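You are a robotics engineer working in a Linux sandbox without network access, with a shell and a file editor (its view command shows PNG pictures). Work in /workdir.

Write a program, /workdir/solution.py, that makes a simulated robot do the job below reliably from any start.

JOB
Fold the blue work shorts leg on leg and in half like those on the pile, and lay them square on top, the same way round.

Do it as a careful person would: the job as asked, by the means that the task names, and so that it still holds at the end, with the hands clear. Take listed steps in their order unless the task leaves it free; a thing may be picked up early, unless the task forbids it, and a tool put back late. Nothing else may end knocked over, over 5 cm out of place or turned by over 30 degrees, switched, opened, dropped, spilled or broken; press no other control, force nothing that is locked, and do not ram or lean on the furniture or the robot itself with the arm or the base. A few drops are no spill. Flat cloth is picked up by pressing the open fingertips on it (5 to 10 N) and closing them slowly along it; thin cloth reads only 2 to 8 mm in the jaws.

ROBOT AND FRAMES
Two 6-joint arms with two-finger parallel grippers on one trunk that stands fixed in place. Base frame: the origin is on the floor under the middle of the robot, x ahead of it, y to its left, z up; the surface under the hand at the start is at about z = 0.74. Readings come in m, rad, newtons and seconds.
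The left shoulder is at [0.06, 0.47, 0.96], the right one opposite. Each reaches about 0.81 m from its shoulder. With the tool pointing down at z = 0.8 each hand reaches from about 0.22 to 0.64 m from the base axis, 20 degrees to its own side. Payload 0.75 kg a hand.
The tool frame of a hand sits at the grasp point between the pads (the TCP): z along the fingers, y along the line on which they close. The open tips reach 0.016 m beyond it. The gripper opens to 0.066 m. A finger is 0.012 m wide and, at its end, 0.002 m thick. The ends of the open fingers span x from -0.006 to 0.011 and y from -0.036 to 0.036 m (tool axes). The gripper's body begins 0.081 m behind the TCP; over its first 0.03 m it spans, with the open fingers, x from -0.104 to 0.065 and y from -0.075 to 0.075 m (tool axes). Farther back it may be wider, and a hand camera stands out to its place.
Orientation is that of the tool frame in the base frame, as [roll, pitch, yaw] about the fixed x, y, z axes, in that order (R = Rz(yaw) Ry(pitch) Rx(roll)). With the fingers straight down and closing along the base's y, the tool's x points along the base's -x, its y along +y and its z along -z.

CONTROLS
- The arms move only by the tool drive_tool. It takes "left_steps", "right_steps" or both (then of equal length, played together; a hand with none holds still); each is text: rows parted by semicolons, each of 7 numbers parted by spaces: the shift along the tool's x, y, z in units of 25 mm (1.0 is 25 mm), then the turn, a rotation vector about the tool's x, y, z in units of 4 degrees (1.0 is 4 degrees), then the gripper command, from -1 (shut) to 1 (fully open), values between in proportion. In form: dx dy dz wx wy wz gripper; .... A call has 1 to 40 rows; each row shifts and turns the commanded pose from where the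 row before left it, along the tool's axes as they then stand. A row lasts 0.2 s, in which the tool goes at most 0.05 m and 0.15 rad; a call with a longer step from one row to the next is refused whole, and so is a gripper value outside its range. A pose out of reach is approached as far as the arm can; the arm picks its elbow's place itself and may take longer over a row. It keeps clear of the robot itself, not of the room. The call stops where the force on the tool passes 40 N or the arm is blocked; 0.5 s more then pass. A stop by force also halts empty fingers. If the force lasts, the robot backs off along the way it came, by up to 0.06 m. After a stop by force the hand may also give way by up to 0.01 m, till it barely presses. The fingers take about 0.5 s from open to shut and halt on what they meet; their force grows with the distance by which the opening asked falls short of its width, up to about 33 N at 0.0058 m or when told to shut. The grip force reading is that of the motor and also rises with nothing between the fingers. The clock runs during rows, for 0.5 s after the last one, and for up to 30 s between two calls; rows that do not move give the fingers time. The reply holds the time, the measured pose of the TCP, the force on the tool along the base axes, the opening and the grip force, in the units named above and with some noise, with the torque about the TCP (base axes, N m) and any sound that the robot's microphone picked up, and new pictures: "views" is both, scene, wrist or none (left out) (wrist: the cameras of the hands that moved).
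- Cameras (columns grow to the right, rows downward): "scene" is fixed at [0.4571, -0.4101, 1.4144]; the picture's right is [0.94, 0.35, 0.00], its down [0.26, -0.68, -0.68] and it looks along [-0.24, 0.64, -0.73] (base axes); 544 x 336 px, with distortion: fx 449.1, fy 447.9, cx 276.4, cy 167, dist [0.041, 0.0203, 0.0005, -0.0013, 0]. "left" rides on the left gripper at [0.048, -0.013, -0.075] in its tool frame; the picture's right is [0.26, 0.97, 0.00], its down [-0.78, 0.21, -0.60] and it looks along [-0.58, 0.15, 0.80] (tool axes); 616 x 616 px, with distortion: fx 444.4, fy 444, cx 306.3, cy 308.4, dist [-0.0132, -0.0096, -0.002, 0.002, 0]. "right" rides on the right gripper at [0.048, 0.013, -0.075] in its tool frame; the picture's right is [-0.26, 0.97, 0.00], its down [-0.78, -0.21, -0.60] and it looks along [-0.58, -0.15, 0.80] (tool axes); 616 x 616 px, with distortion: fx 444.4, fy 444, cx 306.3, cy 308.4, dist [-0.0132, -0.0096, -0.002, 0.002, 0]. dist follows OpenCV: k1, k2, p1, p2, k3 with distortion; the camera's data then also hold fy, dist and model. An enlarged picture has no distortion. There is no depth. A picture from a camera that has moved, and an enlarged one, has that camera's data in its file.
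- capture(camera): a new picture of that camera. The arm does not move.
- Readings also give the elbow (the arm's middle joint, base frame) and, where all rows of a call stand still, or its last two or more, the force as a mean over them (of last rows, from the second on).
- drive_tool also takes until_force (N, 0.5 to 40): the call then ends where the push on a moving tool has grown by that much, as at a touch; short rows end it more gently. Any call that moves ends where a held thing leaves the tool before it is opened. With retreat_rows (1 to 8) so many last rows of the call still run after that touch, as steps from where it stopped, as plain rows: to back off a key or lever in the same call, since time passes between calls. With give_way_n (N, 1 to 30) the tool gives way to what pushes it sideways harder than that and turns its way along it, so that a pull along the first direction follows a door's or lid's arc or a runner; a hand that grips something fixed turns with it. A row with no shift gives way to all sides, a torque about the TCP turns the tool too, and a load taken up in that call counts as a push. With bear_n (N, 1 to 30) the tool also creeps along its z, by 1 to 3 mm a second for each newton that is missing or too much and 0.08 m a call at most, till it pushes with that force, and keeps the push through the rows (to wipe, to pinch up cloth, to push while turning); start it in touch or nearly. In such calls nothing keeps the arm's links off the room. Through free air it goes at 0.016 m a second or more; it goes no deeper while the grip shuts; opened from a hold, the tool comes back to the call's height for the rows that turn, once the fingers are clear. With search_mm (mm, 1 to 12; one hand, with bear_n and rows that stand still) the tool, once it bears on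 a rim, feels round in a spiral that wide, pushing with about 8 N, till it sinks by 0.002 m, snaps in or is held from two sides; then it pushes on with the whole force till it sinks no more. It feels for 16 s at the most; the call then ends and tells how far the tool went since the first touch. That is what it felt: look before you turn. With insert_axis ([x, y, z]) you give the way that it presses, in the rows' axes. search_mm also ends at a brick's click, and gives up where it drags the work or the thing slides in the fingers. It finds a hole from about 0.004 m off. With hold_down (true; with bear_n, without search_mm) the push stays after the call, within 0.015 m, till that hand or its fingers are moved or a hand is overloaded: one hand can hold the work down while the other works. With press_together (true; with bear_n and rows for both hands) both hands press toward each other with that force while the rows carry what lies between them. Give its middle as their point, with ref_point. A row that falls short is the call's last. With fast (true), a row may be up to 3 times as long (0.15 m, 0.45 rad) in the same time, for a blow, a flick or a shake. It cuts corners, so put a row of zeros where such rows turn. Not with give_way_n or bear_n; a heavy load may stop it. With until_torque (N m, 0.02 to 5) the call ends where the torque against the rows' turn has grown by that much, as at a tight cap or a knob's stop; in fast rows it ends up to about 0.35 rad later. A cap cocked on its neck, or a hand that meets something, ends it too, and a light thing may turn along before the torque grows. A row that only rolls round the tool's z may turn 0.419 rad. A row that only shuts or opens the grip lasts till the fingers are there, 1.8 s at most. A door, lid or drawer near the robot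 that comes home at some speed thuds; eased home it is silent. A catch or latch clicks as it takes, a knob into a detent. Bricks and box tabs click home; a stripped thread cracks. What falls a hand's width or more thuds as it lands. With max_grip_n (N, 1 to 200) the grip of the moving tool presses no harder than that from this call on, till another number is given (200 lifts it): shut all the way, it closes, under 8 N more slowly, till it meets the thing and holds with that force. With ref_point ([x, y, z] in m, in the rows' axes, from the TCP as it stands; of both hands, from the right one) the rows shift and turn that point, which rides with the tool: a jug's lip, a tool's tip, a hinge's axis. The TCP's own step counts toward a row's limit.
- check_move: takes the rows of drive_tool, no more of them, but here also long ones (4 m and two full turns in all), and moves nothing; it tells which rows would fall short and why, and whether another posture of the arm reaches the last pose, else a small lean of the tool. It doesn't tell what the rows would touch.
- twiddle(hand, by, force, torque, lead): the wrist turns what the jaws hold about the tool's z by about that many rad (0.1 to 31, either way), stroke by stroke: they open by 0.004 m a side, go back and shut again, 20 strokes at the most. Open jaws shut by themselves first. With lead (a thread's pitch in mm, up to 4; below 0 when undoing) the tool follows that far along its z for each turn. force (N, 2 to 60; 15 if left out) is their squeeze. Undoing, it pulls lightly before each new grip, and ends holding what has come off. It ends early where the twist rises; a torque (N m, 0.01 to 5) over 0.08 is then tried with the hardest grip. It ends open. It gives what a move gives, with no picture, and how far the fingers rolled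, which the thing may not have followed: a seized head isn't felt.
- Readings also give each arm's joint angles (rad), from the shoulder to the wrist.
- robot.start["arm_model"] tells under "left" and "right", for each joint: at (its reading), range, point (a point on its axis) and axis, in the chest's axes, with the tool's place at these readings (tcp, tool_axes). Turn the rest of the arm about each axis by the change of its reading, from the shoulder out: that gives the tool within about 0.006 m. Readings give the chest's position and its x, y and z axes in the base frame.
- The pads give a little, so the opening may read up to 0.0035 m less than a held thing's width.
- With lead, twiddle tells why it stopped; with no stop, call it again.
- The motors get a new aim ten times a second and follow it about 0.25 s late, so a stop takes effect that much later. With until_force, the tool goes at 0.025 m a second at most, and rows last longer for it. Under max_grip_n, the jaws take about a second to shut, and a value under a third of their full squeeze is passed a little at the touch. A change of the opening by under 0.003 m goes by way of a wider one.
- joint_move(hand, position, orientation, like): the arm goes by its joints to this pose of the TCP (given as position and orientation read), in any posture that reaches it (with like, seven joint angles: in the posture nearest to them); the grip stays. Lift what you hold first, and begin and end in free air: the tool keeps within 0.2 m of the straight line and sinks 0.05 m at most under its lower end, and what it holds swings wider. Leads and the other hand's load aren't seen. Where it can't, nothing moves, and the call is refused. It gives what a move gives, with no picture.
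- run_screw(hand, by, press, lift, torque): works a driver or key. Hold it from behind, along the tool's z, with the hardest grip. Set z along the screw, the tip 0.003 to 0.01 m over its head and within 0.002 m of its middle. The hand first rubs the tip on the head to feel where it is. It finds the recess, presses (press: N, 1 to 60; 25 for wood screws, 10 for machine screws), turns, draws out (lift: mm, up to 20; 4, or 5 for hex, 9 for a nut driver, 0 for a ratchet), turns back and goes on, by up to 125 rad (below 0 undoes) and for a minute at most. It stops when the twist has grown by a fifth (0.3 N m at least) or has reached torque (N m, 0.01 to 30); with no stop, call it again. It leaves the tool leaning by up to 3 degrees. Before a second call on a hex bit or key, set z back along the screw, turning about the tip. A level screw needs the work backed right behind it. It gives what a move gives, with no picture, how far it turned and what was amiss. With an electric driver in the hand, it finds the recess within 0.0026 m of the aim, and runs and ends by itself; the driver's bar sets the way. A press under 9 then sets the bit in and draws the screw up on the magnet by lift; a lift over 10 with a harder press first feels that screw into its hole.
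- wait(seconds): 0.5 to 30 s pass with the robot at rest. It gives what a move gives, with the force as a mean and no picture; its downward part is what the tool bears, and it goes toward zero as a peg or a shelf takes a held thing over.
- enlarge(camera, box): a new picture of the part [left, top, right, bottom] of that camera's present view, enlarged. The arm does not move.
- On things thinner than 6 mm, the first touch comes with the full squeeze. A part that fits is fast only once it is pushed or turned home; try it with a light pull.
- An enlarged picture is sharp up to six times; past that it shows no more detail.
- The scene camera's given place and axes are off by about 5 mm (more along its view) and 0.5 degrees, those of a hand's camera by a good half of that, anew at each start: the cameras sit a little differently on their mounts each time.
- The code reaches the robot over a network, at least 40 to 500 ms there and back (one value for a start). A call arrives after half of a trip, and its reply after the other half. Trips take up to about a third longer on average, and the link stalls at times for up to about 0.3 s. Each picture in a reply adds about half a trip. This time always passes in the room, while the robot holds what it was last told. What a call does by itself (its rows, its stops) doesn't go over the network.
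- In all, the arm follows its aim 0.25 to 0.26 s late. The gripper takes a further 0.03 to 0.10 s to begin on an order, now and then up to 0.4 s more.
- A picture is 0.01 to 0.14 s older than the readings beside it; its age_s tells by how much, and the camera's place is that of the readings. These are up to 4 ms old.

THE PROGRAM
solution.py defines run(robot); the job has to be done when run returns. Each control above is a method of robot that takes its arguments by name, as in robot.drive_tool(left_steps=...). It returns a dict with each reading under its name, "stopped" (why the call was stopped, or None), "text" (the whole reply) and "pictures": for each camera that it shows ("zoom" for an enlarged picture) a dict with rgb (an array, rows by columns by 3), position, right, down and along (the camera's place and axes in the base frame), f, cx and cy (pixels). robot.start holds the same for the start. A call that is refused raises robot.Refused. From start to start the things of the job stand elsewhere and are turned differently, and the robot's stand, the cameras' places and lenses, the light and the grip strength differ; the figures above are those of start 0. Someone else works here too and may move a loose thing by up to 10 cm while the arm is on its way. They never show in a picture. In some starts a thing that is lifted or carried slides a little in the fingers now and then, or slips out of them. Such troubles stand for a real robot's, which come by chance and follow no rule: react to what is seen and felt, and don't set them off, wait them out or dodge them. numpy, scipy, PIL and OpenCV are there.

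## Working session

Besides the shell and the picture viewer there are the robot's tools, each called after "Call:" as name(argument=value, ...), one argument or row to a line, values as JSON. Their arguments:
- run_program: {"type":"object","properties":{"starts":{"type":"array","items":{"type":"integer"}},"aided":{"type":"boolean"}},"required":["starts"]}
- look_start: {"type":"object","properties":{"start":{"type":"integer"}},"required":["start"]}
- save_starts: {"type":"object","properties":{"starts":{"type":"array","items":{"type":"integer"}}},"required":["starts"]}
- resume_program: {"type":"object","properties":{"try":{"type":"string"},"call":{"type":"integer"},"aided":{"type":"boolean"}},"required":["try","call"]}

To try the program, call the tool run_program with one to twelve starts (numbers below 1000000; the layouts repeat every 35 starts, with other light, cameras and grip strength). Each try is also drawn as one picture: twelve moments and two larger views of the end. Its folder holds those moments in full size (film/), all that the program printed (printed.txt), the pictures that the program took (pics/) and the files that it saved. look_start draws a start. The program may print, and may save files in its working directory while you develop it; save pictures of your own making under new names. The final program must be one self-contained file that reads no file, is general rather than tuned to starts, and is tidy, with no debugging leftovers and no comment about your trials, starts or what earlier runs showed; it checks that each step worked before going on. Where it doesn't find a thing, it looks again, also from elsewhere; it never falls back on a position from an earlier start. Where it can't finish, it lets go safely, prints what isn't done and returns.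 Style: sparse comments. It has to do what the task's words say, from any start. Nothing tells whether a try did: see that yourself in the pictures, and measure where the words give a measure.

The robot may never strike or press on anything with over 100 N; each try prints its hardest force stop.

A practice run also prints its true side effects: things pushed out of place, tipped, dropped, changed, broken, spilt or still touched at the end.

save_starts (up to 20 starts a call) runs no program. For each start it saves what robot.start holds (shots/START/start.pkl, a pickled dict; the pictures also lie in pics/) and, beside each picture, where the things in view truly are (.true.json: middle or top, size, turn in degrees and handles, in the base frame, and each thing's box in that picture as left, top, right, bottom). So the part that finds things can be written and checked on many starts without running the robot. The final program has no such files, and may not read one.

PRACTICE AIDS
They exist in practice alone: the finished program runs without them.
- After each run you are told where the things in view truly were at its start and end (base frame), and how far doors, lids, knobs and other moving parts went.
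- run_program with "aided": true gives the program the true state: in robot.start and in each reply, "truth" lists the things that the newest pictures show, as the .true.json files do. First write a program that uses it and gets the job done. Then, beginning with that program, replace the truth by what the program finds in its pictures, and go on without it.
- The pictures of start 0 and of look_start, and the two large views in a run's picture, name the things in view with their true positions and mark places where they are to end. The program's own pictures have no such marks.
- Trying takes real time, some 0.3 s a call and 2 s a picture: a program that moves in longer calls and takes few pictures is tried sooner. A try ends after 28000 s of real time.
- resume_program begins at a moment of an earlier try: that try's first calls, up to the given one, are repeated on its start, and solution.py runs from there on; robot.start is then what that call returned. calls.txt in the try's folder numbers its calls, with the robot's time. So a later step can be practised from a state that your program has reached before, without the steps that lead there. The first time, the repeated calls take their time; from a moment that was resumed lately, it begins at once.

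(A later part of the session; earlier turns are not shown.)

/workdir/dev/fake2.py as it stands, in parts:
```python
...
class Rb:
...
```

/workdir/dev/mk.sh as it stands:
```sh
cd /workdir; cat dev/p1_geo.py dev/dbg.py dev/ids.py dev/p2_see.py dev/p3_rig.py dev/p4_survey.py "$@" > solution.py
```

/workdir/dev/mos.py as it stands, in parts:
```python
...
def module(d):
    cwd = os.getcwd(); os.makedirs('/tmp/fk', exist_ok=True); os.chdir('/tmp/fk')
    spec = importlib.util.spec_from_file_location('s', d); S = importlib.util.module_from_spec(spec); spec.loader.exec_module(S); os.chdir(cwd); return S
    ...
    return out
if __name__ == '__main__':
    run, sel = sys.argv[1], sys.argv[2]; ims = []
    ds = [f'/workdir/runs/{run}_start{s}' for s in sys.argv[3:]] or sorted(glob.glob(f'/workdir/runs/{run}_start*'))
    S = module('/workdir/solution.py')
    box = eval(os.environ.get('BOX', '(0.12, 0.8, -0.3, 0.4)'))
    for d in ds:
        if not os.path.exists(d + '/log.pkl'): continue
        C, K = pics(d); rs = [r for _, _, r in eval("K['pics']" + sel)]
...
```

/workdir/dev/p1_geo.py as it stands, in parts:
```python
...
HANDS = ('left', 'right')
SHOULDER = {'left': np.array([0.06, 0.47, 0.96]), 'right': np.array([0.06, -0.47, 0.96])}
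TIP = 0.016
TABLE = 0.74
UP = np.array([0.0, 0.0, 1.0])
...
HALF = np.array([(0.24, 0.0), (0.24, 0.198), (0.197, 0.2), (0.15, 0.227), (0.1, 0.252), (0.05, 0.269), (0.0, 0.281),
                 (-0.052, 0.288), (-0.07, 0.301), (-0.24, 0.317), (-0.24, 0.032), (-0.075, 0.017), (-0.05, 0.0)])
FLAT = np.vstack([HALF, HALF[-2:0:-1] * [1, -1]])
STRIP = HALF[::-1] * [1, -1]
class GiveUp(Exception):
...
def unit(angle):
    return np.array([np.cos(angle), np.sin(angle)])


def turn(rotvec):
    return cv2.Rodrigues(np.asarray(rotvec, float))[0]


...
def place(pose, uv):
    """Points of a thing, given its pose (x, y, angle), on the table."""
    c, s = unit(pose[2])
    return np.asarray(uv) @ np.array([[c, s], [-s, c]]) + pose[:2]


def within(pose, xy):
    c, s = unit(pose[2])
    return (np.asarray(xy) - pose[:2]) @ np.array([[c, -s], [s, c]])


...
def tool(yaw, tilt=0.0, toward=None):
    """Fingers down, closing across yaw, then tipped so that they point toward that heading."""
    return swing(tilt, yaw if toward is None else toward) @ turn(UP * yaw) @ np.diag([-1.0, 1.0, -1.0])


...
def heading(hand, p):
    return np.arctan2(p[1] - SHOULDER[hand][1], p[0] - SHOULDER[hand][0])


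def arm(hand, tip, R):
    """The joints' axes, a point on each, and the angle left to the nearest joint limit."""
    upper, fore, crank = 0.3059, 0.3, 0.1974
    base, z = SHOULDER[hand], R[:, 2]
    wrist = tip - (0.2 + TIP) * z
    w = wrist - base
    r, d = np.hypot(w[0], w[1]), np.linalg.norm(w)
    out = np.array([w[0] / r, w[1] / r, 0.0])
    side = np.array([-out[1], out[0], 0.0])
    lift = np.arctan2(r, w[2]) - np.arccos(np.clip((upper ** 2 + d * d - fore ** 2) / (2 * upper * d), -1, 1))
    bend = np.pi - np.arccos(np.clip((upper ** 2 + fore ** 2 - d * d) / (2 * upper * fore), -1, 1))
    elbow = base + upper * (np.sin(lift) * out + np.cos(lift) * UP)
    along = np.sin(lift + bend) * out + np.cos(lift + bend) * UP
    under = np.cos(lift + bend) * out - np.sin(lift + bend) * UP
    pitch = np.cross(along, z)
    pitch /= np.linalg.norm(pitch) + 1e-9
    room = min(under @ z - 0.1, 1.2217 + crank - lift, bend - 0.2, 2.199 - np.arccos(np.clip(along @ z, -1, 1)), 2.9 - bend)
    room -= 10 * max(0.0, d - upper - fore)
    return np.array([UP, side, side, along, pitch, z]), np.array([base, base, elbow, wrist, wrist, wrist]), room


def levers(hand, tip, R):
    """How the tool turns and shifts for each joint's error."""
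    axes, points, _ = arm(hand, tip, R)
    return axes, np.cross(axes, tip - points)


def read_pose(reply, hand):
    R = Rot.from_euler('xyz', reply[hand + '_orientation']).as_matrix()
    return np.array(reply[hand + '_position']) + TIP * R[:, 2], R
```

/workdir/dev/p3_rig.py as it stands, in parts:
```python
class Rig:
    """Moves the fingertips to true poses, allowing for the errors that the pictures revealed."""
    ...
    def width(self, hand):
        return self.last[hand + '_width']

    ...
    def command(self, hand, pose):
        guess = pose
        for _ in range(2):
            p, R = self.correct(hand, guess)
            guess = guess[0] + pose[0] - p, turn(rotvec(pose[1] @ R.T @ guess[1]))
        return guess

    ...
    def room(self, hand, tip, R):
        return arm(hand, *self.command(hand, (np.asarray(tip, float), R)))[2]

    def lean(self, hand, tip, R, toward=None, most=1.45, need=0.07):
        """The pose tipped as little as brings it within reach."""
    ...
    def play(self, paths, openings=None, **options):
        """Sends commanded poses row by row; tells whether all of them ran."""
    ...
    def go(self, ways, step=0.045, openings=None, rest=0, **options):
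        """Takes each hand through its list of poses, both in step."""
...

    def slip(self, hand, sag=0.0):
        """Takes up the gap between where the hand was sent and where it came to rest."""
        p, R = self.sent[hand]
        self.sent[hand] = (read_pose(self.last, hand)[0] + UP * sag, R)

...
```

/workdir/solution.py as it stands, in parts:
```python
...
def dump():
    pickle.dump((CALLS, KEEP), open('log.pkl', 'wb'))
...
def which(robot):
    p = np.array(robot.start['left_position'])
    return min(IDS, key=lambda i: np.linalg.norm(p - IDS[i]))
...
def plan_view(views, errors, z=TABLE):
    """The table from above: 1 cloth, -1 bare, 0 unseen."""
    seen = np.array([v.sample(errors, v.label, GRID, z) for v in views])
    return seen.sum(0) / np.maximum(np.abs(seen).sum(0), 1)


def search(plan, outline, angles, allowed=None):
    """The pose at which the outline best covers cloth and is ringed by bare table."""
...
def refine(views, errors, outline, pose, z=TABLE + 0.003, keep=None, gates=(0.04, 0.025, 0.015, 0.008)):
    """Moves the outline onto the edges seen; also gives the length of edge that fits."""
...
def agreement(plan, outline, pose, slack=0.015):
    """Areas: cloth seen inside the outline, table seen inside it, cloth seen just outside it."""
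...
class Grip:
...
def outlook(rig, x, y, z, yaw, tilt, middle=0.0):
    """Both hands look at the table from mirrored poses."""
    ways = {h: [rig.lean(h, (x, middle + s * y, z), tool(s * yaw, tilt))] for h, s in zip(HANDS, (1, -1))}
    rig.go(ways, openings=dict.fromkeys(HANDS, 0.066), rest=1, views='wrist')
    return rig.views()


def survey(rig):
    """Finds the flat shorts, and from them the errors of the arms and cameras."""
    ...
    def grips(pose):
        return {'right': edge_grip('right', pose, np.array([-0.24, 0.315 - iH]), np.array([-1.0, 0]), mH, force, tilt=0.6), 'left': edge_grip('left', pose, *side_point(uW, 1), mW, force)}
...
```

View /workdir/pics/m.png

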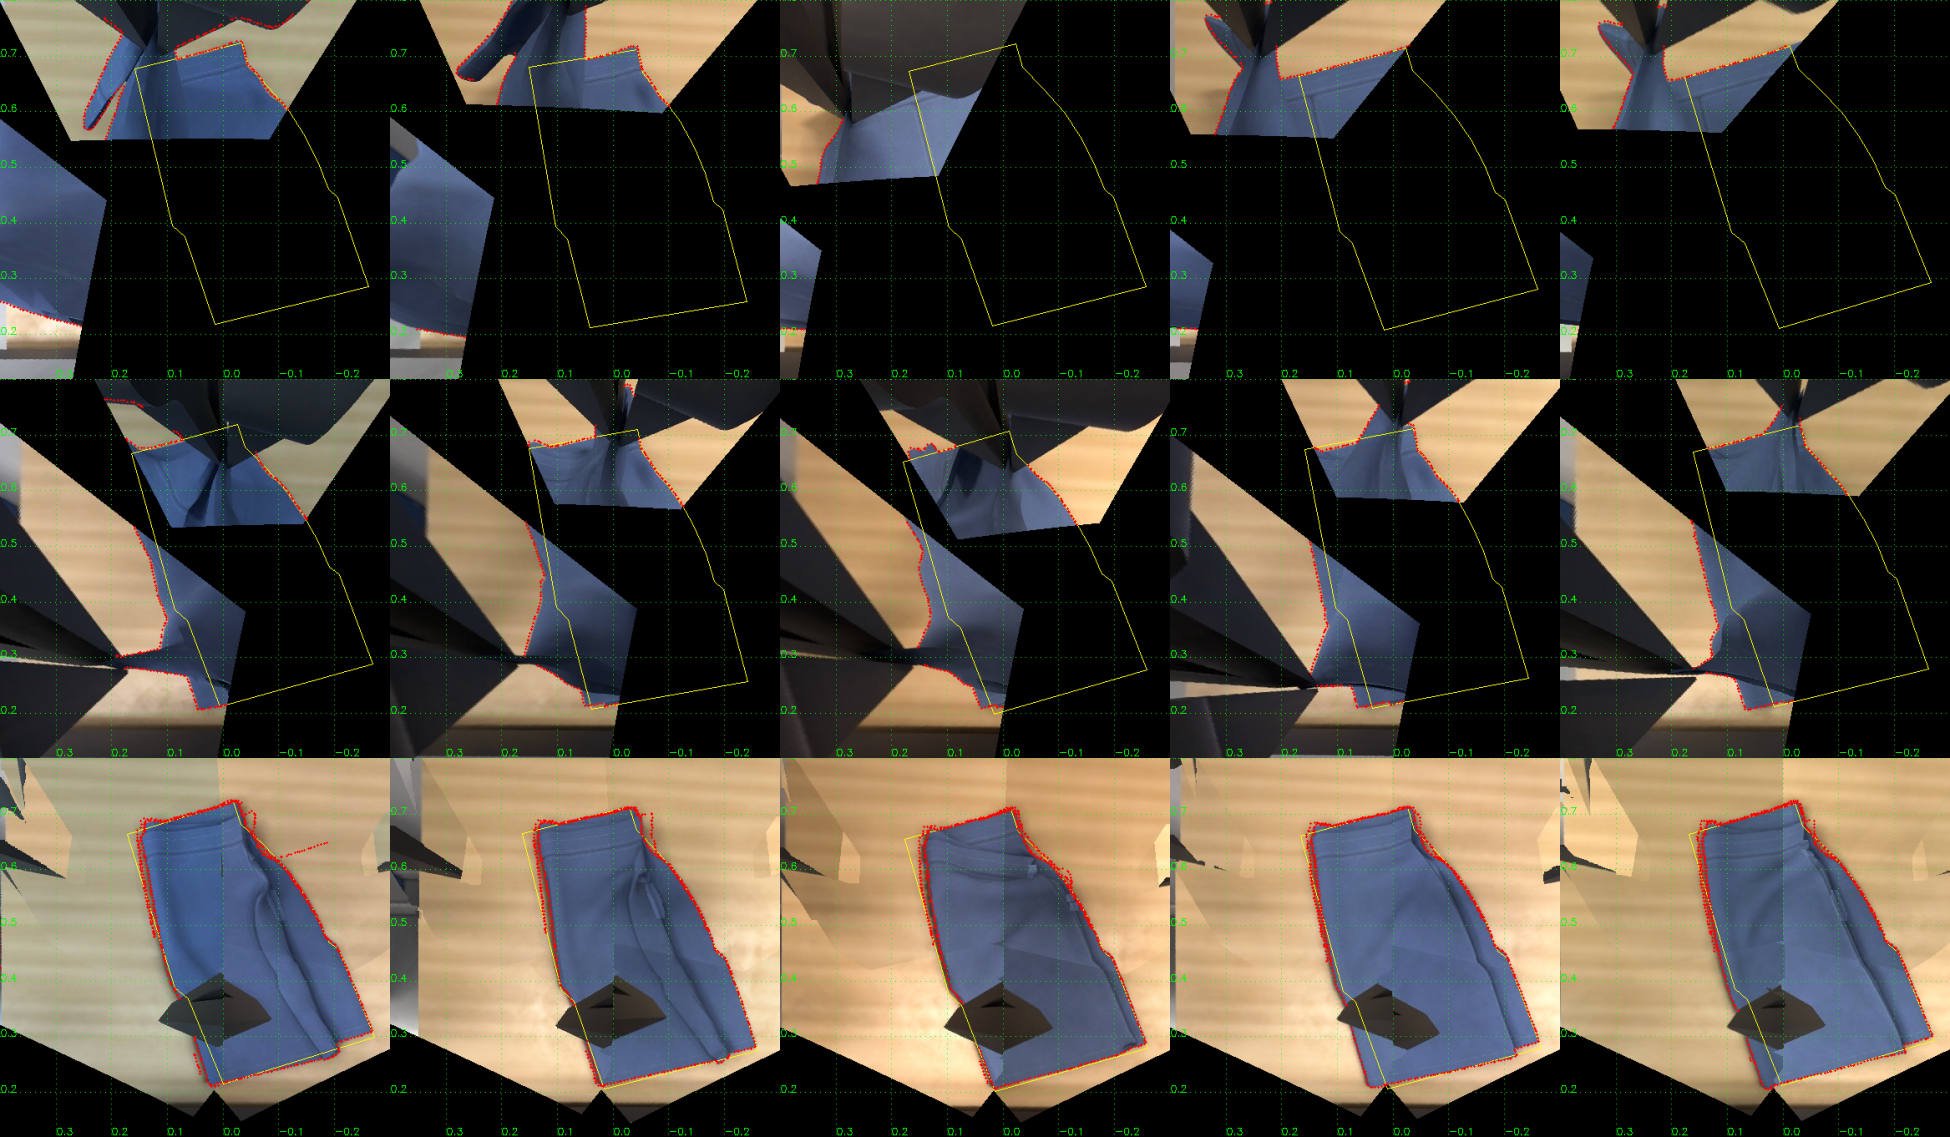

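```bash
cd /workdir; python3 - <<'E'
g = open('dev/p1_geo.py').read()
old = g[g.index("    room = min(under"):g.index("    return np.array([UP, side")]
g = g.replace(old, "    room = min(under @ z - 0.1, 1.2217 + crank - lift, 4 * (0.603 - d), 2.199 - np.arccos(np.clip(along @ z, -1, 1)), 2.9 - bend)\n")
g = g.replace('''def turn(rotvec):''', '''def bearing(v):
    return np.arctan2(v[1], v[0])


def wrap(angle):
    return (angle + np.pi) % (2 * np.pi) - np.pi


def turn(rotvec):''')
g = g.replace("    return np.arctan2(p[1] - SHOULDER[hand][1], p[0] - SHOULDER[hand][0])", "    return bearing(p[:2] - SHOULDER[hand][:2])")
g = g.replace('''def read_pose(''', '''def pressed(hand, tip, R, force):
    """Where to aim so that the soft arm bears straight down at this pose."""
    shifts = levers(hand, tip, R)[1]
    return tip - force * shifts.T @ (shifts[:, 2] / STIFFNESS) * [0.7, 0.7, 1], R


def read_pose(''')
g = g.replace("TIP = 0.016\n", "STIFFNESS = np.array([170, 170, 170, 70, 70, 70])\nTIP = 0.016\n")
open('dev/p1_geo.py', 'w').write(g)

s = open('dev/p3_rig.py').read()
s = s[:s.index("    def slip(")] + '''    def rebase(self, hand):
        """Takes up the level gap between where the hand was sent and where it came to rest."""
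        p, R = self.sent[hand]
        self.sent[hand] = (np.r_[read_pose(self.last, hand)[0][:2], p[2]], R)

    def hover(self, grips, heights, **options):
        self.go({h: [g.pose(z) for z in heights] for h, g in grips.items()}, openings={h: g.opening for h, g in grips.items()}, **options)

    def pinch(self, grips, **options):
        """From a hover: presses the fingertips on the cloth, closes them and lifts a little."""
        for h in grips:
            self.rebase(h)
        force = {h: g.force for h, g in grips.items()}

        def aim(h, share, load=1.0):
            return self.command(h, pressed(h, *grips[h].pose(-0.002, share), load * force[h]))

        self.play({h: [aim(h, 0, load) for load in (0, 0, 0.5, 1, 1, 1)] for h in grips})
        say('   pressed', {h: (((self.at(h)[0] - g.pose(0)[0]) * 1000).round().tolist(), self.last[h + '_force'][2]) for h, g in grips.items()})  #DBG
        for h, g in grips.items():
            force[h] += np.clip(0.7 * (g.force - self.last[h + '_force'][2]), -5, 6)
        count = int(np.ceil(max(g.opening for g in grips.values()) / 0.008))
        shares = np.r_[0, np.arange(1, count + 1) / count, 1, 1]
        self.play({h: [aim(h, s) for s in shares] for h in grips}, {h: g.opening * (1 - shares) for h, g in grips.items()})
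        say('   closed', {h: (((self.at(h)[0] - g.pose(0, 1)[0]) * 1000).round().tolist(), self.last[h + '_force'][2], self.width(h)) for h, g in grips.items()})  #DBG
        self.go({h: [g.pose(0, 1), g.pose(0.035, 1)] for h, g in grips.items()}, step=0.025, **options)
        return all(self.width(h) > 0.0012 for h in grips)

    def release(self, hands, opening=0.03, rise=0.07, **options):
        self.play({h: [self.sent[h]] * 2 for h in hands}, {h: [opening] * 2 for h in hands})
        self.go({h: [(self.goal(h)[0] + UP * rise, self.goal(h)[1])] for h in hands}, step=0.03, **options)


class Grip:
    """A pinch across an edge: one finger stays on the cloth at a spot, the other closes in from outside."""

    def __init__(self, rig, hand, frame, edge, normal, depth, force, margin=0.014, level=TABLE, skew=0.0):
        self.uv = np.asarray(edge) - depth * np.asarray(normal)
        self.spot = place(frame, self.uv)
        self.opening, self.force = min(0.066, depth + margin), force
        outward = frame[2] + bearing(normal) + skew
        near = heading(hand, self.spot)
        yaw = near + wrap(2 * (outward + np.pi / 2 - near)) / 2
        self.outward = np.r_[unit(outward), 0.0]
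        self.tip = np.r_[self.spot, level]
        best = (-np.inf, None)
        for tilt in np.arange(0, 0.87, 0.03):
            R = tool(yaw, tilt)
            ends = [pressed(hand, self.tip + self.outward * self.opening / 2, R, force + 5), (self.tip + UP * 0.05, R)]
            best = max(best, (min(0.07, *(rig.room(hand, *end) for end in ends)), R), key=lambda b: b[0])
        self.room, self.R = best
        self.tip = self.tip - self.R[:, 0] * (0.0025 - 0.0085 * np.clip(4 * self.R[2, 0], -1, 1))

    def pose(self, height, closed=0.0):
        return self.tip + self.outward * self.opening / 2 * (1 - closed) + UP * height, self.R

'''
open('dev/p3_rig.py', 'w').write(s)
E
cat > dev/e10.py <<'E'
# pull-back: end frame, a, extra lift | hem depth, inset, side u, depth, force | half: u0, depths, force, dv
A = ((0.44, 0.165, 0.2), 0.11, 0.06); Bv = ((0.44, 0.165, 0.12), 0.09, 0.11); Cv = ((0.45, 0.17, 0.3), 0.15, 0.0)
PLAN = {31: (A, (0.03, 0.012, 0.13, 0.025, 12), (-0.015, 0.03, 0.04, 14, 0.37)), 20: (Bv, (0.03, 0.012, 0.13, 0.025, 12), (-0.015, 0.03, 0.04, 14, 0.37)),
        11: (Cv, (0.03, 0.012, 0.13, 0.025, 12), (-0.015, 0.03, 0.04, 14, 0.37)), 26: (A, (0.03, 0.02, 0.13, 0.03, 12), (-0.015, 0.04, 0.05, 14, 0.2)),
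        24: (Bv, (0.03, 0.02, 0.13, 0.03, 12), (-0.015, 0.04, 0.05, 14, 0.37)), 12: (Cv, (0.03, 0.02, 0.13, 0.03, 12), (-0.015, 0.04, 0.05, 14, 0.2)),
        21: (A, (0.03, 0.012, 0.13, 0.025, 8), (-0.015, 0.03, 0.04, 9, 0.37)), 17: (Bv, (0.03, 0.012, 0.13, 0.025, 8), (-0.015, 0.03, 0.04, 9, 0.2)),
        7: (Cv, (0.03, 0.012, 0.13, 0.025, 8), (-0.015, 0.03, 0.04, 9, 0.37)), 19: (A, (0.025, 0.012, 0.15, 0.025, 12), (-0.015, 0.03, 0.04, 19, 0.37)),
        10: (Bv, (0.025, 0.012, 0.15, 0.025, 12), (-0.015, 0.03, 0.04, 19, 0.2)), 3: (Cv, (0.025, 0.012, 0.15, 0.025, 12), (-0.015, 0.03, 0.04, 19, 0.37))}
SEAM = -0.015
FOLDED = np.array([(0.24, SEAM), (-0.05, SEAM), (-0.075, -0.017), (-0.24, -0.032), *STRIP[3:12]])
def bundle_outline(u0):
    near = u0 + 0.02
    return np.array([(near, SEAM), (near, -0.286), (2 * u0 + 0.07, -0.301), (2 * u0 + 0.24, -0.317), (2 * u0 + 0.24, -0.2), (0.24, -0.198), (0.24, SEAM)])
def half_width(u): return np.interp(u, HALF[9:0:-1, 0], HALF[9:0:-1, 1])
def side_point(u, sign):
    slope = (half_width(u + 0.02) - half_width(u - 0.02)) / 0.04
    n = np.array([-slope, sign]); return np.array([u, sign * half_width(u)]), n / np.linalg.norm(n)
def look_pile(rig, poses=((0.36, -0.5, 1.12, 0, -0.35), (0.45, -0.4, 1.1, -0.9, -0.3), (0.45, -0.6, 1.1, 0.9, -0.3))):
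    for x, y, z, yaw, tilt in poses:
        rig.go({'right': [rig.lean('right', (x, y, z), tool(yaw, tilt))]}, openings={'right': 0.066}, rest=1, views='wrist')
        T = [t for t in rig.last.get('truth') or [] if 'folded' in t['name']]
        if T and max(t['centre'][2] for t in T) > 0.76:
            t = max(T, key=lambda t: t['centre'][2]); KEEP['pile'] = np.array([*t['centre'][:2], np.radians(t['yaw'] + 90)])
    return KEEP.get('pile', np.array([0.41, -0.5, 0.0]))
def shift(rig, pose, goal):
    d = goal - pose[:2]; way = within([0, 0, pose[2]], d)
    u = min(np.arange(-0.04, 0.17, 0.005), key=lambda u: abs(wrap(bearing(side_point(u, -1)[0] - [-0.02, 0]) - bearing(way))))
    g = Grip(rig, 'right', pose, *side_point(u, -1), 0.04, 12)
    say('SHIFT', d, u)
    rig.hover({'right': g}, (0.12, 0.025)); rig.pinch({'right': g})
    at = lambda t, z: rig.lean('right', np.r_[g.spot + t * d, z], g.R)
    rig.go({'right': [at(0.1, 0.81), at(1.03, 0.81), at(1.03, 0.785)]}, step=0.025)
    rig.release(['right'])
    views = outlook(rig, 0.38, 0.19, 1.06, -0.7, -0.25, -0.02)
    guess = search(plan_view(views, rig.errors), FLAT, np.arange(-0.4, 0.41, 0.05))
    pose, n = refine(views, rig.errors, FLAT, guess, keep=lambda uv: uv[:, 1] > -0.1); say('AFTER SHIFT', pose, n)
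    return pose
def fold(rig, pose, back, grip):
    end, a, extra = np.array(back[0]), *back[1:]; mH, iH, uW, mW, force = grip
    g = {'right': Grip(rig, 'right', pose, (-0.24, 0.317 - iH), (-1.0, 0), mH, force, skew=0.12), 'left': Grip(rig, 'left', pose, *side_point(uW, 1), mW, force)}
    say('ROOM', [round(x.room, 3) for x in g.values()])
    for attempt in range(2):
        rig.hover(g, (0.14, 0.025)[attempt:], views='both')
        if rig.pinch(g, views='both'): break
        rig.hover(g, (0.025,))
    else: raise GiveUp('no grip')
    def at(frame, shape, tilt=None):
        o = {}
        for h in HANDS:
            v, z = shape(g[h].uv[1]); p = np.r_[place(frame, [g[h].uv[0], v]), TABLE + 0.012 + z]
            if h == 'right':
                p[0] = max(p[0], 0.205); r = p - SHOULDER[h]; p[1] = min(p[1], -0.47 + np.sqrt(0.76 ** 2 - r[0] ** 2 - r[2] ** 2))
            R = turn(UP * (frame[2] - pose[2])) @ g[h].R
            if h == 'right': R = g[h].R if tilt is None else tool(np.pi / 2 + frame[2], tilt)
            o[h] = rig.lean(h, p, R)
        return o
    hang = lambda a, e=0.0: lambda s: (a * np.arcsinh((s + e) / a) - e, np.hypot(a, s + e) - a)
    arc = lambda q, b=0.3, up=0.0: lambda s: (q * s, up + 0.95 * s * (b * np.sqrt(1 - min(1, q * q)) + (1 - b) * (1 - abs(q))))
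    W = lambda *pts: {h: [p[h] for p in pts] for h in HANDS}
    rig.go(W(at(pose, hang(0.6)), at(pose, hang(0.15)), at(0.6 * pose + 0.4 * end, hang(a, extra)), at(end, hang(a, extra))), step=0.025, views='both')
    frame = end + [-0.01, -0.015, 0.15]
    rig.go(W(at(frame, hang(0.05, extra / 3)), at(frame, arc(0)), at(frame, arc(-0.2))), step=0.03, views='both')
    views = [v for v in rig.views() if v.name == 'left']; lying = lambda uv: uv[:, 1] < -0.06
    frame, n = refine(views, rig.errors, STRIP, frame, keep=lying, gates=(0.05, 0.03, 0.015, 0.008)); say('TOP', frame, n)
    rig.go(W(at(frame, arc(-0.45), 0.1), at(frame, arc(-0.72), -0.35)), step=0.03, views='both')
    views += [v for v in rig.views() if v.name in HANDS]
    frame, n = refine(views, rig.errors, STRIP, frame, keep=lying, gates=(0.05, 0.03, 0.015, 0.008)); say('LATE', frame, n)
    rig.go(W(at(frame, arc(-0.88), 0.1), at(frame, arc(-1.0, up=0.008), 0.4)), step=0.025, views='both')
    say('PLACED', {h: (within(frame, rig.at(h)[0][:2]), g[h].uv) for h in HANDS})
    rig.release(HANDS)
    views = outlook(rig, 0.36, 0.2, 1.08, -0.7, -0.25, 0.03) + outlook(rig, 0.5, 0.15, 1.02, 0.0, -0.35, 0.03)
    strip, n = refine(views, rig.errors, FOLDED, frame); fit = agreement(plan_view(views, rig.errors), FOLDED, strip); say('STRIP', strip, n, fit * 1e4)
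    KEEP['strip'] = strip
    if fit[2] > 0.004: raise GiveUp('bad strip')
    return strip
def halve(rig, strip, target, u0, mL, mR, force, dv0):
    g = {'left': Grip(rig, 'left', strip, (u0, SEAM), (0, 1.0), mL, force, 0.02), 'right': Grip(rig, 'right', strip, *side_point(u0, -1), mR, force, 0.022)}
    best = (np.inf, None)
    for du in np.arange(-0.2, 0.15, 0.01):
        for dv in np.arange(dv0, 0.45, 0.01):
            f = np.r_[place(target, (du, dv)), target[2]]; ends = [place(f, g[h].uv) for h in HANDS]
            r0 = np.linalg.norm(place(f, g['left'].uv + [0.3, 0]) - SHOULDER['left'][:2]); r1 = np.linalg.norm(ends[0] - SHOULDER['left'][:2])
            cost = abs(du) + 0.6 * dv + 20 * (max(0, r0 - 0.75) + max(0, r1 - 0.7) + max(0, 0.265 - min(p[0] for p in ends)))
            if cost < best[0]: best = (cost, f)
    goal = best[1]; say('LAY AT', goal, within(target, goal[:2]), 'target', target)
    rig.hover(g, (0.12, 0.035), views='both'); ok = rig.pinch(g, views='both')
    def at(frame, u, z): return {h: rig.lean(h, np.r_[place(frame, g[h].uv + [u, 0]), TABLE + z], turn(UP * (frame[2] - strip[2])) @ g[h].R) for h in HANDS}
    W = lambda *pts: {h: [p[h] for p in pts] for h in HANDS}
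    rig.go(W(at(strip, 0, 0.12)), step=0.025, views='both')
    rig.go(W(at(strip, 0, 0.30)), step=0.025, views='both')
    rig.go(W(at(goal, 0.30, 0.30), at(goal, 0.30, 0.27)), step=0.025, rest=2, views='both')
    rig.go(W(at(goal, 0.22, 0.215), at(goal, 0.13, 0.14)), step=0.02, views='both')
    rig.go(W(at(goal, 0.03, 0.05), at(goal, 0.0, 0.025)), step=0.02, views='both')
    rig.release(HANDS)
    mid = place(goal, (0.11, -0.16))
    views = outlook(rig, mid[0] - 0.03, 0.17, 1.06, -0.7, -0.25, mid[1] + 0.05) + outlook(rig, mid[0], 0.14, 1.04, 0.0, -0.35, mid[1] + 0.05)
    shape = bundle_outline(u0); pose, n = refine(views, rig.errors, shape, goal, z=TABLE + 0.008); say('BUNDLE', pose, n, within(goal, pose[:2]), agreement(plan_view(views, rig.errors), shape, pose) * 1e4)
    KEEP['bundle'] = pose
    return pose
def stack(rig, pose, target, u0):
    mass = np.array([0.10 + u0 + 0.02, -0.15]); way = within([0, 0, pose[2]], place(target, mass) - place(pose, mass))
    u = np.clip(mass[0] + 0.12 * way[0] / -way[1], 0.04, 0.17)
    edge = np.array([u, -half_width(2 * u0 - u)]); on = within(target, place(pose, edge))[1] < 0.0
    g = Grip(rig, 'right', pose, edge, (0, -1.0), 0.04, 14, 0.018, level=TABLE + 0.032 * on); say('STACK', way, u, on)
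    mid = place(target, (0.11, 0.1))
    rig.go({'left': [rig.lean('left', (mid[0] - 0.08, 0.0, 1.06), tool(-1.3, 0.0))], 'right': [g.pose(0.13)]}, openings={'right': g.opening})
    rig.hover({'right': g}, (0.035,), views='both'); rig.pinch({'right': g}, views='both')
    at = lambda t, z: rig.lean('right', np.r_[place(pose + (target - pose) * t, g.uv), z], turn(UP * t * (target[2] - pose[2])) @ g.R)
    hold = rig.goal('left')
    rig.go({'right': [at(0.03, 0.82), at(0.45, 0.82)], 'left': [hold]}, step=0.02, views='both')
    rig.go({'right': [at(0.8, 0.815)], 'left': [hold]}, step=0.02, views='both')
    rig.go({'right': [at(1.0, 0.81), at(1.01, 0.79)], 'left': [hold]}, step=0.02, views='both')
    rig.release(['right'])
    look_pile(rig)
def run(robot):
    rig = Rig(robot); t0 = time.time(); back, grip, half = PLAN[which(robot)]
    try:
        pose = survey(rig)
        pile = look_pile(rig); say('PILE', pile)
        pose = shift(rig, pose, np.array([0.51, min(-0.115, pose[1] - 0.06)]))
        strip = fold(rig, pose, back, grip)
        target = np.r_[place(pile, (-(half[0] + 0.26) / 2, 0.163)), pile[2]]; KEEP['target'] = target
        bundle = halve(rig, strip, target, *half)
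        stack(rig, bundle, target, half[0])
    except GiveUp as e: print('QUIT', e)
    finally: print('real', round(time.time() - t0), 'sim', rig.last['time_s']); dump()
E
python3 - <<'E'
s=open('/workdir/dev/fake2.py').read()
s=s[:s.index("if __name__")]+'''if __name__ == '__main__':
    r = Rb(int(sys.argv[1])); S.FAKE = r
    PILES = {31: (0.493, -0.474, -5), 20: (0.353, -0.455, -2), 11: (0.35, -0.556, 3), 24: (0.441, -0.443, -17), 17: (0.427, -0.542, -7), 7: (0.431, -0.457, 2), 26: (0.49, -0.58, -20), 12: (0.33, -0.45, 18), 21: (0.33, -0.55, -20), 19: (0.49, -0.5, 18)}
    p = PILES.get(int(sys.argv[1]), (0.41, -0.5, 0)); S.KEEP['pile'] = np.array([p[0], p[1], np.radians(p[2])])
    exec(open('/workdir/dev/fakehooks.py').read())
    t = time.time(); S.run(r); os.system("grep -E 'OUT|LOW' log.txt | head -6")
'''
open('/workdir/dev/fake2.py','w').write(s)
open('/workdir/dev/fakehooks.py','w').write('''
_shift, _fold, _say = S.shift, S.fold, S.say
def shift(rig, pose, goal):
    r.polys = [(S.place([*goal, 0], S.FLAT), 0.743)]; return _shift(rig, pose, goal)
def fold(rig, pose, back, grip):
    r.polys = [(S.place(np.array(back[0]) + [-0.01, -0.015, 0.15], S.FOLDED), 0.743)]; return _fold(rig, pose, back, grip)
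def say(*a):
    if a[0] == 'LAY AT': r.polys = [(S.place(a[1], S.bundle_outline(-0.015)), 0.748)]
    _say(*a)
S.shift, S.fold, S.say = shift, fold, say
''')
E
sh dev/mk.sh dev/e10.py; python3 -c "
import sys; sys.path.insert(0,'dev')
from mos import module
S=module('/workdir/solution.py'); print(S.FOLDED)"; for s in 31 20 11 26 24 12 21 17 7 19 10 3; do echo == $s; python3 dev/fake2.py $s 2>&1 | tail -8; grep -E 'LAY|STACK|ROOM \[' /tmp/fk/log.txt; done; cat /tmp/fk/log.txt | cut -c1-110 | sed -n 20,100p
```

```text
[[ 0.24  -0.015]
 [-0.05  -0.015]
 [-0.075 -0.017]
 [-0.24  -0.032]
 [-0.24  -0.317]
 [-0.07  -0.301]
 [-0.052 -0.288]
 [ 0.    -0.281]
 [ 0.05  -0.269]
 [ 0.1   -0.252]
 [ 0.15  -0.227]
 [ 0.197 -0.2  ]
 [ 0.24  -0.198]]
== 31
ROW OUT right -0.046737569575374005
LOW ROOM right [0.291 0.183 0.692] -0.003
ROW OUT right -0.0028122734325284338
real 6 sim 128.00000000000006
ROOM [np.float64(0.023), 0.07]
LAY AT [ 0.379  0.091 -0.087] [-0.04  0.39] target [ 0.385 -0.301 -0.087]
STACK [ 0.04 -0.39] 0.11737767120015469 False
== 20
ROW OUT right -0.0453584862412828
LOW ROOM right [0.291 0.183 0.692] -0.002
ROW OUT right -0.0015940820821773727
real 6 sim 128.60000000000008
ROOM [np.float64(0.024), 0.07]
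LAY AT [ 0.299  0.08  -0.035] [0.05 0.37] target [ 0.236 -0.288 -0.035]
STACK [-0.049 -0.37 ] 0.08895520600932025 False
== 11
ROW OUT right -0.02966598684844013
LOW ROOM right [0.291 0.179 0.693] 0.015
LOW ROOM left [0.64  0.014 0.76 ] 0.004
LOW ROOM left [0.64  0.014 0.76 ] 0.004
real 6 sim 128.60000000000005
ROOM [np.float64(0.04), 0.07]
LAY AT [ 0.28  -0.026  0.052] [0.08 0.37] target [ 0.219 -0.4    0.052]
STACK [-0.08 -0.37] 0.07913045675062397 False
== 26
ROW OUT left -0.027298016026617633
LOW ROOM left [0.62  0.05  0.688] 0.015
LOW ROOM left [ 0.61  -0.007  0.76 ] 0.01
LOW ROOM left [ 0.61  -0.007  0.76 ] 0.01
real 6 sim 129.60000000000002
ROOM [0.07, np.float64(0.019)]
LAY AT [ 0.393  0.097 -0.349] [-0.2   0.44] target [ 0.431 -0.385 -0.349]
STACK [ 0.2  -0.44] 0.15950546404905727 False
== 24
ROW OUT right -0.015048557655030326
real 6 sim 129.20000000000007
ROOM [np.float64(0.052), 0.07]
LAY AT [ 0.384  0.132 -0.297] [-0.1   0.37] target [ 0.372 -0.251 -0.297]
STACK [ 0.1  -0.37] 0.13748267902373773 False
== 12
ROW OUT right -0.016011485394404668
real 7 sim 127.00000000000004
ROOM [np.float64(0.051), 0.07]
LAY AT [ 0.234 -0.099  0.314] [0.14 0.2 ] target [ 0.163 -0.333  0.314]
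STACK [-0.14 -0.2 ] 0.04 True
== 21
ROW OUT right -0.01889477926624461
real 7 sim 129.20000000000005
ROOM [np.float64(0.047), 0.07]
LAY AT [ 0.368  0.088 -0.349] [-0.06  0.45] target [ 0.271 -0.355 -0.349]
STACK [ 0.06 -0.45] 0.12098280673712838 False
== 17
ROW OUT right -0.013526274143954797
real 6 sim 128.40000000000003
ROOM [np.float64(0.048), 0.07]
LAY AT [ 0.347  0.055 -0.122] [-0.03  0.42] target [ 0.325 -0.365 -0.122]
STACK [ 0.03 -0.42] 0.11365878341951106 False
== 7
ROW OUT right -0.019475259090007357
LOW ROOM left [0.64  0.013 0.76 ] 0.014
LOW ROOM left [0.64  0.013 0.76 ] 0.014
real 6 sim 127.80000000000004
ROOM [np.float64(0.047), 0.07]
LAY AT [0.29  0.071 0.035] [0.   0.37] target [ 0.303 -0.298  0.035]
STACK [ 0.   -0.37] 0.10502099259572145 False
== 19
ROW OUT right -0.03496568594783489
LOW ROOM right [0.286 0.183 0.692] 0.005
LOW ROOM left [0.63  0.005 0.76 ] 0.002
LOW ROOM left [0.63  0.005 0.76 ] 0.002
real 6 sim 127.40000000000002
ROOM [np.float64(0.027), np.float64(0.049)]
LAY AT [ 0.266 -0.012  0.314] [0.06 0.37] target [ 0.323 -0.383  0.314]
STACK [-0.06 -0.37] 0.08555989187801688 False
== 10
ROW OUT right -0.03602025978430046
LOW ROOM right [0.287 0.184 0.692] 0.005
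LOW ROOM left [ 0.617 -0.01   0.76 ] 0.016
LOW ROOM left [ 0.617 -0.01   0.76 ] 0.016
real 6 sim 127.80000000000003
ROOM [np.float64(0.026), np.float64(0.049)]
LAY AT [ 0.288 -0.027  0.   ] [0.   0.31] target [ 0.287 -0.337  0.   ]
STACK [ 0.   -0.31] 0.10506003455857475 False
== 3
ROW OUT right -0.03574895555929403
LOW ROOM right [0.287 0.183 0.692] 0.005
LOW ROOM left [0.653 0.031 0.76 ] -0.027
LOW ROOM left [0.653 0.031 0.76 ] -0.027
ROW OUT left -0.027337541265221033
ROW OUT left -0.027337541265221033
real 6 sim 128.60000000000005
ROOM [np.float64(0.026), np.float64(0.048)]
LAY AT [0.288 0.033 0.   ] [0.   0.37] target [ 0.287 -0.337  0.   ]
STACK [ 0.   -0.37] 0.10509095484082522 False
#11 [29.4] pinch r p=[ 0.567 -0.192  0.775] e=[-0.  0.  0.] tilt=0 F=[0.6, 0.1, -0.9] w=0.007
#12 [32.2] shift r p=[ 0.658 -0.302  0.785] e=[-0.  0.  0.] tilt=10 F=[0.6, 0.1, -0.9] w=0.007
#13 [33.4] release r p=[ 0.658 -0.302  0.785] e=[-0.  0.  0.] tilt=10 F=[0.6, 0.1, -0.9] w=0.0300003
#14 [34.8] release r p=[ 0.658 -0.302  0.855] e=[-0.  0.  0.] tilt=10 F=[0.6, 0.1, -0.9] w=0.0300003
#15 [37.6] outlook l p=[0.38 0.17 1.06] e=[-0. -0.  0.] tilt=14 F=[-0.6, -0.4, -0.5] w=0.066
#15 [37.6] outlook r p=[ 0.38 -0.21  1.06] e=[-0.  0.  0.] tilt=14 F=[0.6, 0.1, -0.9] w=0.066
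AFTER SHIFT [ 0.51  -0.115 -0.001] 2.2
ROOM [np.float64(0.026), np.float64(0.048)]
#16 [41.2] fold r p=[0.275 0.196 0.773] e=[0. 0. 0.] tilt=46 F=[0.6, 0.1, -0.9] w=0.038999400000000004
#16 [41.2] fold l p=[0.665 0.103 0.772] e=[0. 0. 0.] tilt=41 F=[-0.6, -0.4, -0.5] w=0.038999400000000004
#17 [43.2] pinch r p=[0.268 0.183 0.699] e=[0. 0. 0.] tilt=46 F=[0.6, 0.1, -0.9] w=0.038999400000000004
#17 [43.2] pinch l p=[0.651 0.112 0.695] e=[ 0. -0.  0.] tilt=41 F=[-0.6, -0.4, -0.5] w=0.038999400000000004
   pressed {'right': ([-6.0, -13.0, -49.0], -0.9), 'left': ([-14.0, 9.0, -53.0], -0.5)}
ROW OUT right -0.03574895555929403
#18 [45.6] pinch r p=[0.284 0.179 0.674] e=[0. 0. 0.] tilt=46 F=[0.6, 0.1, -0.9] w=0.007
#18 [45.6] pinch l p=[0.636 0.1   0.669] e=[ 0. -0.  0.] tilt=41 F=[-0.6, -0.4, -0.5] w=0.007
   closed {'right': ([-10.0, -19.0, -74.0], -0.9, 0.007), 'left': ([-20.0, 14.0, -78.0], -0.5, 0.007)}
LOW ROOM right [0.287 0.183 0.692] 0.005
#19 [47.6] pinch r p=[0.294 0.198 0.783] e=[ 0. -0.  0.] tilt=46 F=[0.6, 0.1, -0.9] w=0.007
#19 [47.6] pinch l p=[0.655 0.086 0.782] e=[-0.  0.  0.] tilt=41 F=[-0.6, -0.4, -0.5] w=0.007
#20 [53.0] fold l p=[0.532 0.371 0.856] e=[-0. -0.  0.] tilt=36 F=[-0.6, -0.4, -0.5] w=0.007
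#20 [53.0] fold r p=[0.205 0.276 0.942] e=[ 0. -0.  0.] tilt=61 F=[0.6, 0.1, -0.9] w=0.007
#21 [56.4] fold l p=[0.582 0.178 0.918] e=[-0. -0.  0.] tilt=41 F=[-0.6, -0.4, -0.5] w=0.007
#21 [56.4] fold r p=[0.273 0.007 0.999] e=[-0. -0.  0.] tilt=46 F=[0.6, 0.1, -0.9] w=0.007
TOP [0.439 0.155 0.448] 0.2
#22 [59.2] fold l p=[0.628 0.082 0.831] e=[-0. -0.  0.] tilt=41 F=[-0.6, -0.4, -0.5] w=0.007
#22 [59.2] fold r p=[ 0.341 -0.136  0.869] e=[-0. -0.  0.] tilt=20 F=[0.6, 0.1, -0.9] w=0.007
LATE [0.44  0.155 0.448] 0.84
LOW ROOM left [0.653 0.031 0.76 ] -0.027
LOW ROOM left [0.653 0.031 0.76 ] -0.027
ROW OUT left -0.027337541265221033
#23 [61.4] fold l p=[0.653 0.031 0.76 ] e=[ 0. -0.  0.] tilt=61 F=[-0.6, -0.4, -0.5] w=0.007
#23 [61.4] fold r p=[ 0.378 -0.213  0.76 ] e=[-0. -0.  0.] tilt=23 F=[0.6, 0.1, -0.9] w=0.007
PLACED {'left': (array([ 0.138, -0.205]), array([0.138, 0.205])), 'right': (array([-0.215, -0.305]), array([-0
ROW OUT left -0.027337541265221033
#24 [62.6] release l p=[0.653 0.031 0.76 ] e=[ 0. -0.  0.] tilt=61 F=[-0.6, -0.4, -0.5] w=0.0300003
#24 [62.6] release r p=[ 0.378 -0.213  0.76 ] e=[-0. -0.  0.] tilt=23 F=[0.6, 0.1, -0.9] w=0.0300003
#25 [64.0] release l p=[0.653 0.031 0.83 ] e=[-0. -0.  0.] tilt=61 F=[-0.6, -0.4, -0.5] w=0.0300003
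#25 [64.0] release r p=[ 0.378 -0.213  0.83 ] e=[-0. -0.  0.] tilt=23 F=[0.6, 0.1, -0.9] w=0.0300003
#26 [67.4] outlook l p=[0.36 0.23 1.08] e=[-0. -0.  0.] tilt=14 F=[-0.6, -0.4, -0.5] w=0.066
#26 [67.4] outlook r p=[ 0.36 -0.17  1.08] e=[-0. -0.  0.] tilt=14 F=[0.6, 0.1, -0.9] w=0.066
#27 [69.8] outlook l p=[0.5  0.18 1.02] e=[-0. -0.  0.] tilt=11 F=[-0.6, -0.4, -0.5] w=0.066
#27 [69.8] outlook r p=[ 0.5  -0.12  1.02] e=[-0. -0.  0.] tilt=18 F=[0.6, 0.1, -0.9] w=0.066
STRIP [0.44  0.155 0.45 ] 1.76 [1210.    0.    0.]
LAY AT [0.288 0.033 0.   ] [0.   0.37] target [ 0.287 -0.337  0.   ]
#28 [72.0] halve l p=[0.437 0.132 0.775] e=[-0. -0.  0.] tilt=0 F=[-0.6, -0.4, -0.5] w=0.05000160000000001
#28 [72.0] halve r p=[ 0.551 -0.094  0.776] e=[-0. -0.  0.] tilt=9 F=[0.6, 0.1, -0.9] w=0.062000400000000004
#29 [74.0] pinch l p=[0.425 0.143 0.702] e=[0. 0. 0.] tilt=0 F=[-0.6, -0.4, -0.5] w=0.05000160000000001
#29 [74.0] pinch r p=[ 0.535 -0.106  0.685] e=[0. 0. 0.] tilt=9 F=[0.6, 0.1, -0.9] w=0.062000400000000004
   pressed {'left': ([-12.0, 11.0, -38.0], -0.5), 'right': ([-15.0, -12.0, -56.0], -0.9)}
#30 [77.0] pinch l p=[0.432 0.124 0.687] e=[ 0. -0.  0.] tilt=0 F=[-0.6, -0.4, -0.5] w=0.007
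#30 [77.0] pinch r p=[ 0.514 -0.085  0.667] e=[0. 0. 0.] tilt=9 F=[0.6, 0.1, -0.9] w=0.007
   closed {'left': ([-16.0, 15.0, -53.0], -0.5, 0.007), 'right': ([-19.0, -16.0, -74.0], -0.9, 0.007)}
#31 [79.0] pinch l p=[0.448 0.109 0.775] e=[-0.  0.  0.] tilt=0 F=[-0.6, -0.4, -0.5] w=0.007
#31 [79.0] pinch r p=[ 0.533 -0.069  0.776] e=[-0. -0.  0.] tilt=9 F=[0.6, 0.1, -0.9] w=0.007
#32 [80.6] halve l p=[0.446 0.108 0.86 ] e=[-0.  0.  0.] tilt=0 F=[-0.6, -0.4, -0.5] w=0.007
#32 [80.6] halve r p=[ 0.527 -0.073  0.86 ] e=[-0. -0.  0.] tilt=10 F=[0.6, 0.1, -0.9] w=0.007
#33 [83.0] halve l p=[0.446 0.108 1.04 ] e=[-0. -0.  0.] tilt=7 F=[-0.6, -0.4, -0.5] w=0.007
#33 [83.0] halve r p=[ 0.527 -0.073  1.04 ] e=[-0. -0.  0.] tilt=27 F=[0.6, 0.1, -0.9] w=0.007
#34 [86.2] halve l p=[ 0.572 -0.012  1.01 ] e=[-0. -0.  0.] tilt=46 F=[-0.6, -0.4, -0.5] w=0.007
#34 [86.2] halve r p=[ 0.567 -0.21   1.01 ] e=[-0. -0.  0.] tilt=14 F=[0.6, 0.1, -0.9] w=0.007
#35 [89.6] halve l p=[ 0.402 -0.012  0.88 ] e=[-0. -0.  0.] tilt=7 F=[-0.6, -0.4, -0.5] w=0.007
#35 [89.6] halve r p=[ 0.397 -0.21   0.88 ] e=[-0.  0.  0.] tilt=9 F=[0.6, 0.1, -0.9] w=0.007
#36 [92.2] halve l p=[ 0.272 -0.012  0.765] e=[-0. -0. -0.] tilt=0 F=[-0.6, -0.4, -0.5] w=0.007
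#36 [92.2] halve r p=[ 0.267 -0.21   0.765] e=[-0.  0.  0.] tilt=9 F=[0.6, 0.1, -0.9] w=0.007
#37 [93.4] release l p=[ 0.272 -0.012  0.765] e=[-0. -0. -0.] tilt=0 F=[-0.6, -0.4, -0.5] w=0.0300003
#37 [93.4] release r p=[ 0.267 -0.21   0.765] e=[-0.  0.  0.] tilt=9 F=[0.6, 0.1, -0.9] w=0.0300003
#38 [94.8] release l p=[ 0.272 -0.012  0.835] e=[-0. -0. -0.] tilt=0 F=[-0.6, -0.4, -0.5] w=0.0300003
#38 [94.8] release r p=[ 0.267 -0.21   0.835] e=[-0.  0.  0.] tilt=9 F=[0.6, 0.1, -0.9] w=0.0300003
#39 [97.2] outlook l p=[0.367 0.093 1.06 ] e=[-0. -0. -0.] tilt=3 F=[-0.6, -0.4, -0.5] w=0.066
#39 [97.2] outlook r p=[ 0.367 -0.247  1.06 ] e=[-0. -0.  0.] tilt=14 F=[0.6, 0.1, -0.9] w=0.066
#40 [99.4] outlook l p=[0.397 0.063 1.04 ] e=[-0. -0. -0.] tilt=17 F=[-0.6, -0.4, -0.5] w=0.066
#40 [99.4] outlook r p=[ 0.397 -0.217  1.04 ] e=[-0. -0.  0.] tilt=20 F=[0.6, 0.1, -0.9] w=0.066
BUNDLE [ 0.288  0.033 -0.001] 1.04 [0. 0.] [662.75   0.     0.  ]
STACK [ 0.   -0.37] 0.10509095484082522 False
#41 [102.2] stack l p=[ 0.317 -0.     1.06 ] e=[-0. -0. -0.] tilt=12 F=[-0.6, -0.4, -0.5] w=0.066
#41 [102.2] stack r p=[ 0.395 -0.263  0.87 ] e=[-0. -0.  0.] tilt=0 F=[0.6, 0.1, -0.9] w=0.058000800000000005
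#42 [103.6] stack r p=[ 0.395 -0.263  0.775] e=[-0.  0.  0.] tilt=0 F=[0.6, 0.1, -0.9] w=0.058000800000000005
#43 [105.6] pinch r p=[ 0.387 -0.268  0.722] e=[0. 0. 0.] tilt=0 F=[0.6, 0.1, -0.9] w=0.058000800000000005
   pressed {'right': ([-8.0, -5.0, -18.0], -0.9)}
#44 [108.6] pinch r p=[ 0.383 -0.242  0.714] e=[0. 0. 0.] tilt=0 F=[0.6, 0.1, -0.9] w=0.007
```

```bash
cd /workdir; python3 - <<'E'
g = open('dev/p1_geo.py').read()
g = g.replace('''    return tip - force * shifts.T @ (shifts[:, 2] / STIFFNESS) * [0.7, 0.7, 1], R
''', '''    give = shifts.T @ (shifts[:, 2] / STIFFNESS) * [0.7, 0.7, 1]
    return tip - min(force, 0.046 / give[2]) * give, R
''')
open('dev/p1_geo.py', 'w').write(g)
s = open('dev/p3_rig.py').read()
s = s.replace('''        self.go({h: [g.pose(0, 1), g.pose(0.035, 1)] for h, g in grips.items()}, step=0.025, **options)
''', '''        self.play({h: [aim(h, 1, 0.5), aim(h, 1, 0)] + [self.command(h, g.pose(z, 1)) for z in (0.015, 0.035)] for h, g in grips.items()}, **options)
''')
open('dev/p3_rig.py', 'w').write(s)
s = open('dev/e10.py').read()
s = s.replace('''            R = turn(UP * (frame[2] - pose[2])) @ g[h].R
''', '''            while h == 'left' and np.linalg.norm((p - SHOULDER[h])[:2]) > 0.73: p[:2] += 0.002 * unit(frame[2] + np.pi / 2)
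            R = turn(UP * (frame[2] - pose[2])) @ g[h].R
''').replace("min(-0.115, pose[1] - 0.06)", "min(-0.125, pose[1] - 0.05)")
open('dev/e10.py', 'w').write(s)
E
sh dev/mk.sh dev/e10.py; for s in 31 20 11 26 24 12 21 17 7 19 10 3; do echo == $s; python3 dev/fake2.py $s 2>&1 | tail -8; done
```

```text
== 31
real 6 sim 127.40000000000005
== 20
real 6 sim 127.60000000000007
== 11
real 7 sim 128.00000000000006
== 26
LOW ROOM left [ 0.61  -0.007  0.76 ] 0.017
LOW ROOM left [ 0.61  -0.007  0.76 ] 0.017
real 6 sim 128.80000000000004
== 24
ROW OUT right -0.01689255306062365
ROW OUT right -0.009617758161864165
real 6 sim 128.20000000000007
== 12
ROW OUT right -0.018638890711930367
ROW OUT right -0.011454642777424473
real 6 sim 126.60000000000004
== 21
real 6 sim 128.80000000000004
== 17
real 5 sim 127.80000000000005
== 7
real 6 sim 127.80000000000005
== 19
real 6 sim 126.60000000000002
== 10
real 5 sim 126.80000000000004
== 3
LOW ROOM left [0.649 0.04  0.76 ] 0.008
LOW ROOM left [0.649 0.04  0.76 ] 0.008
real 5 sim 127.60000000000005
```

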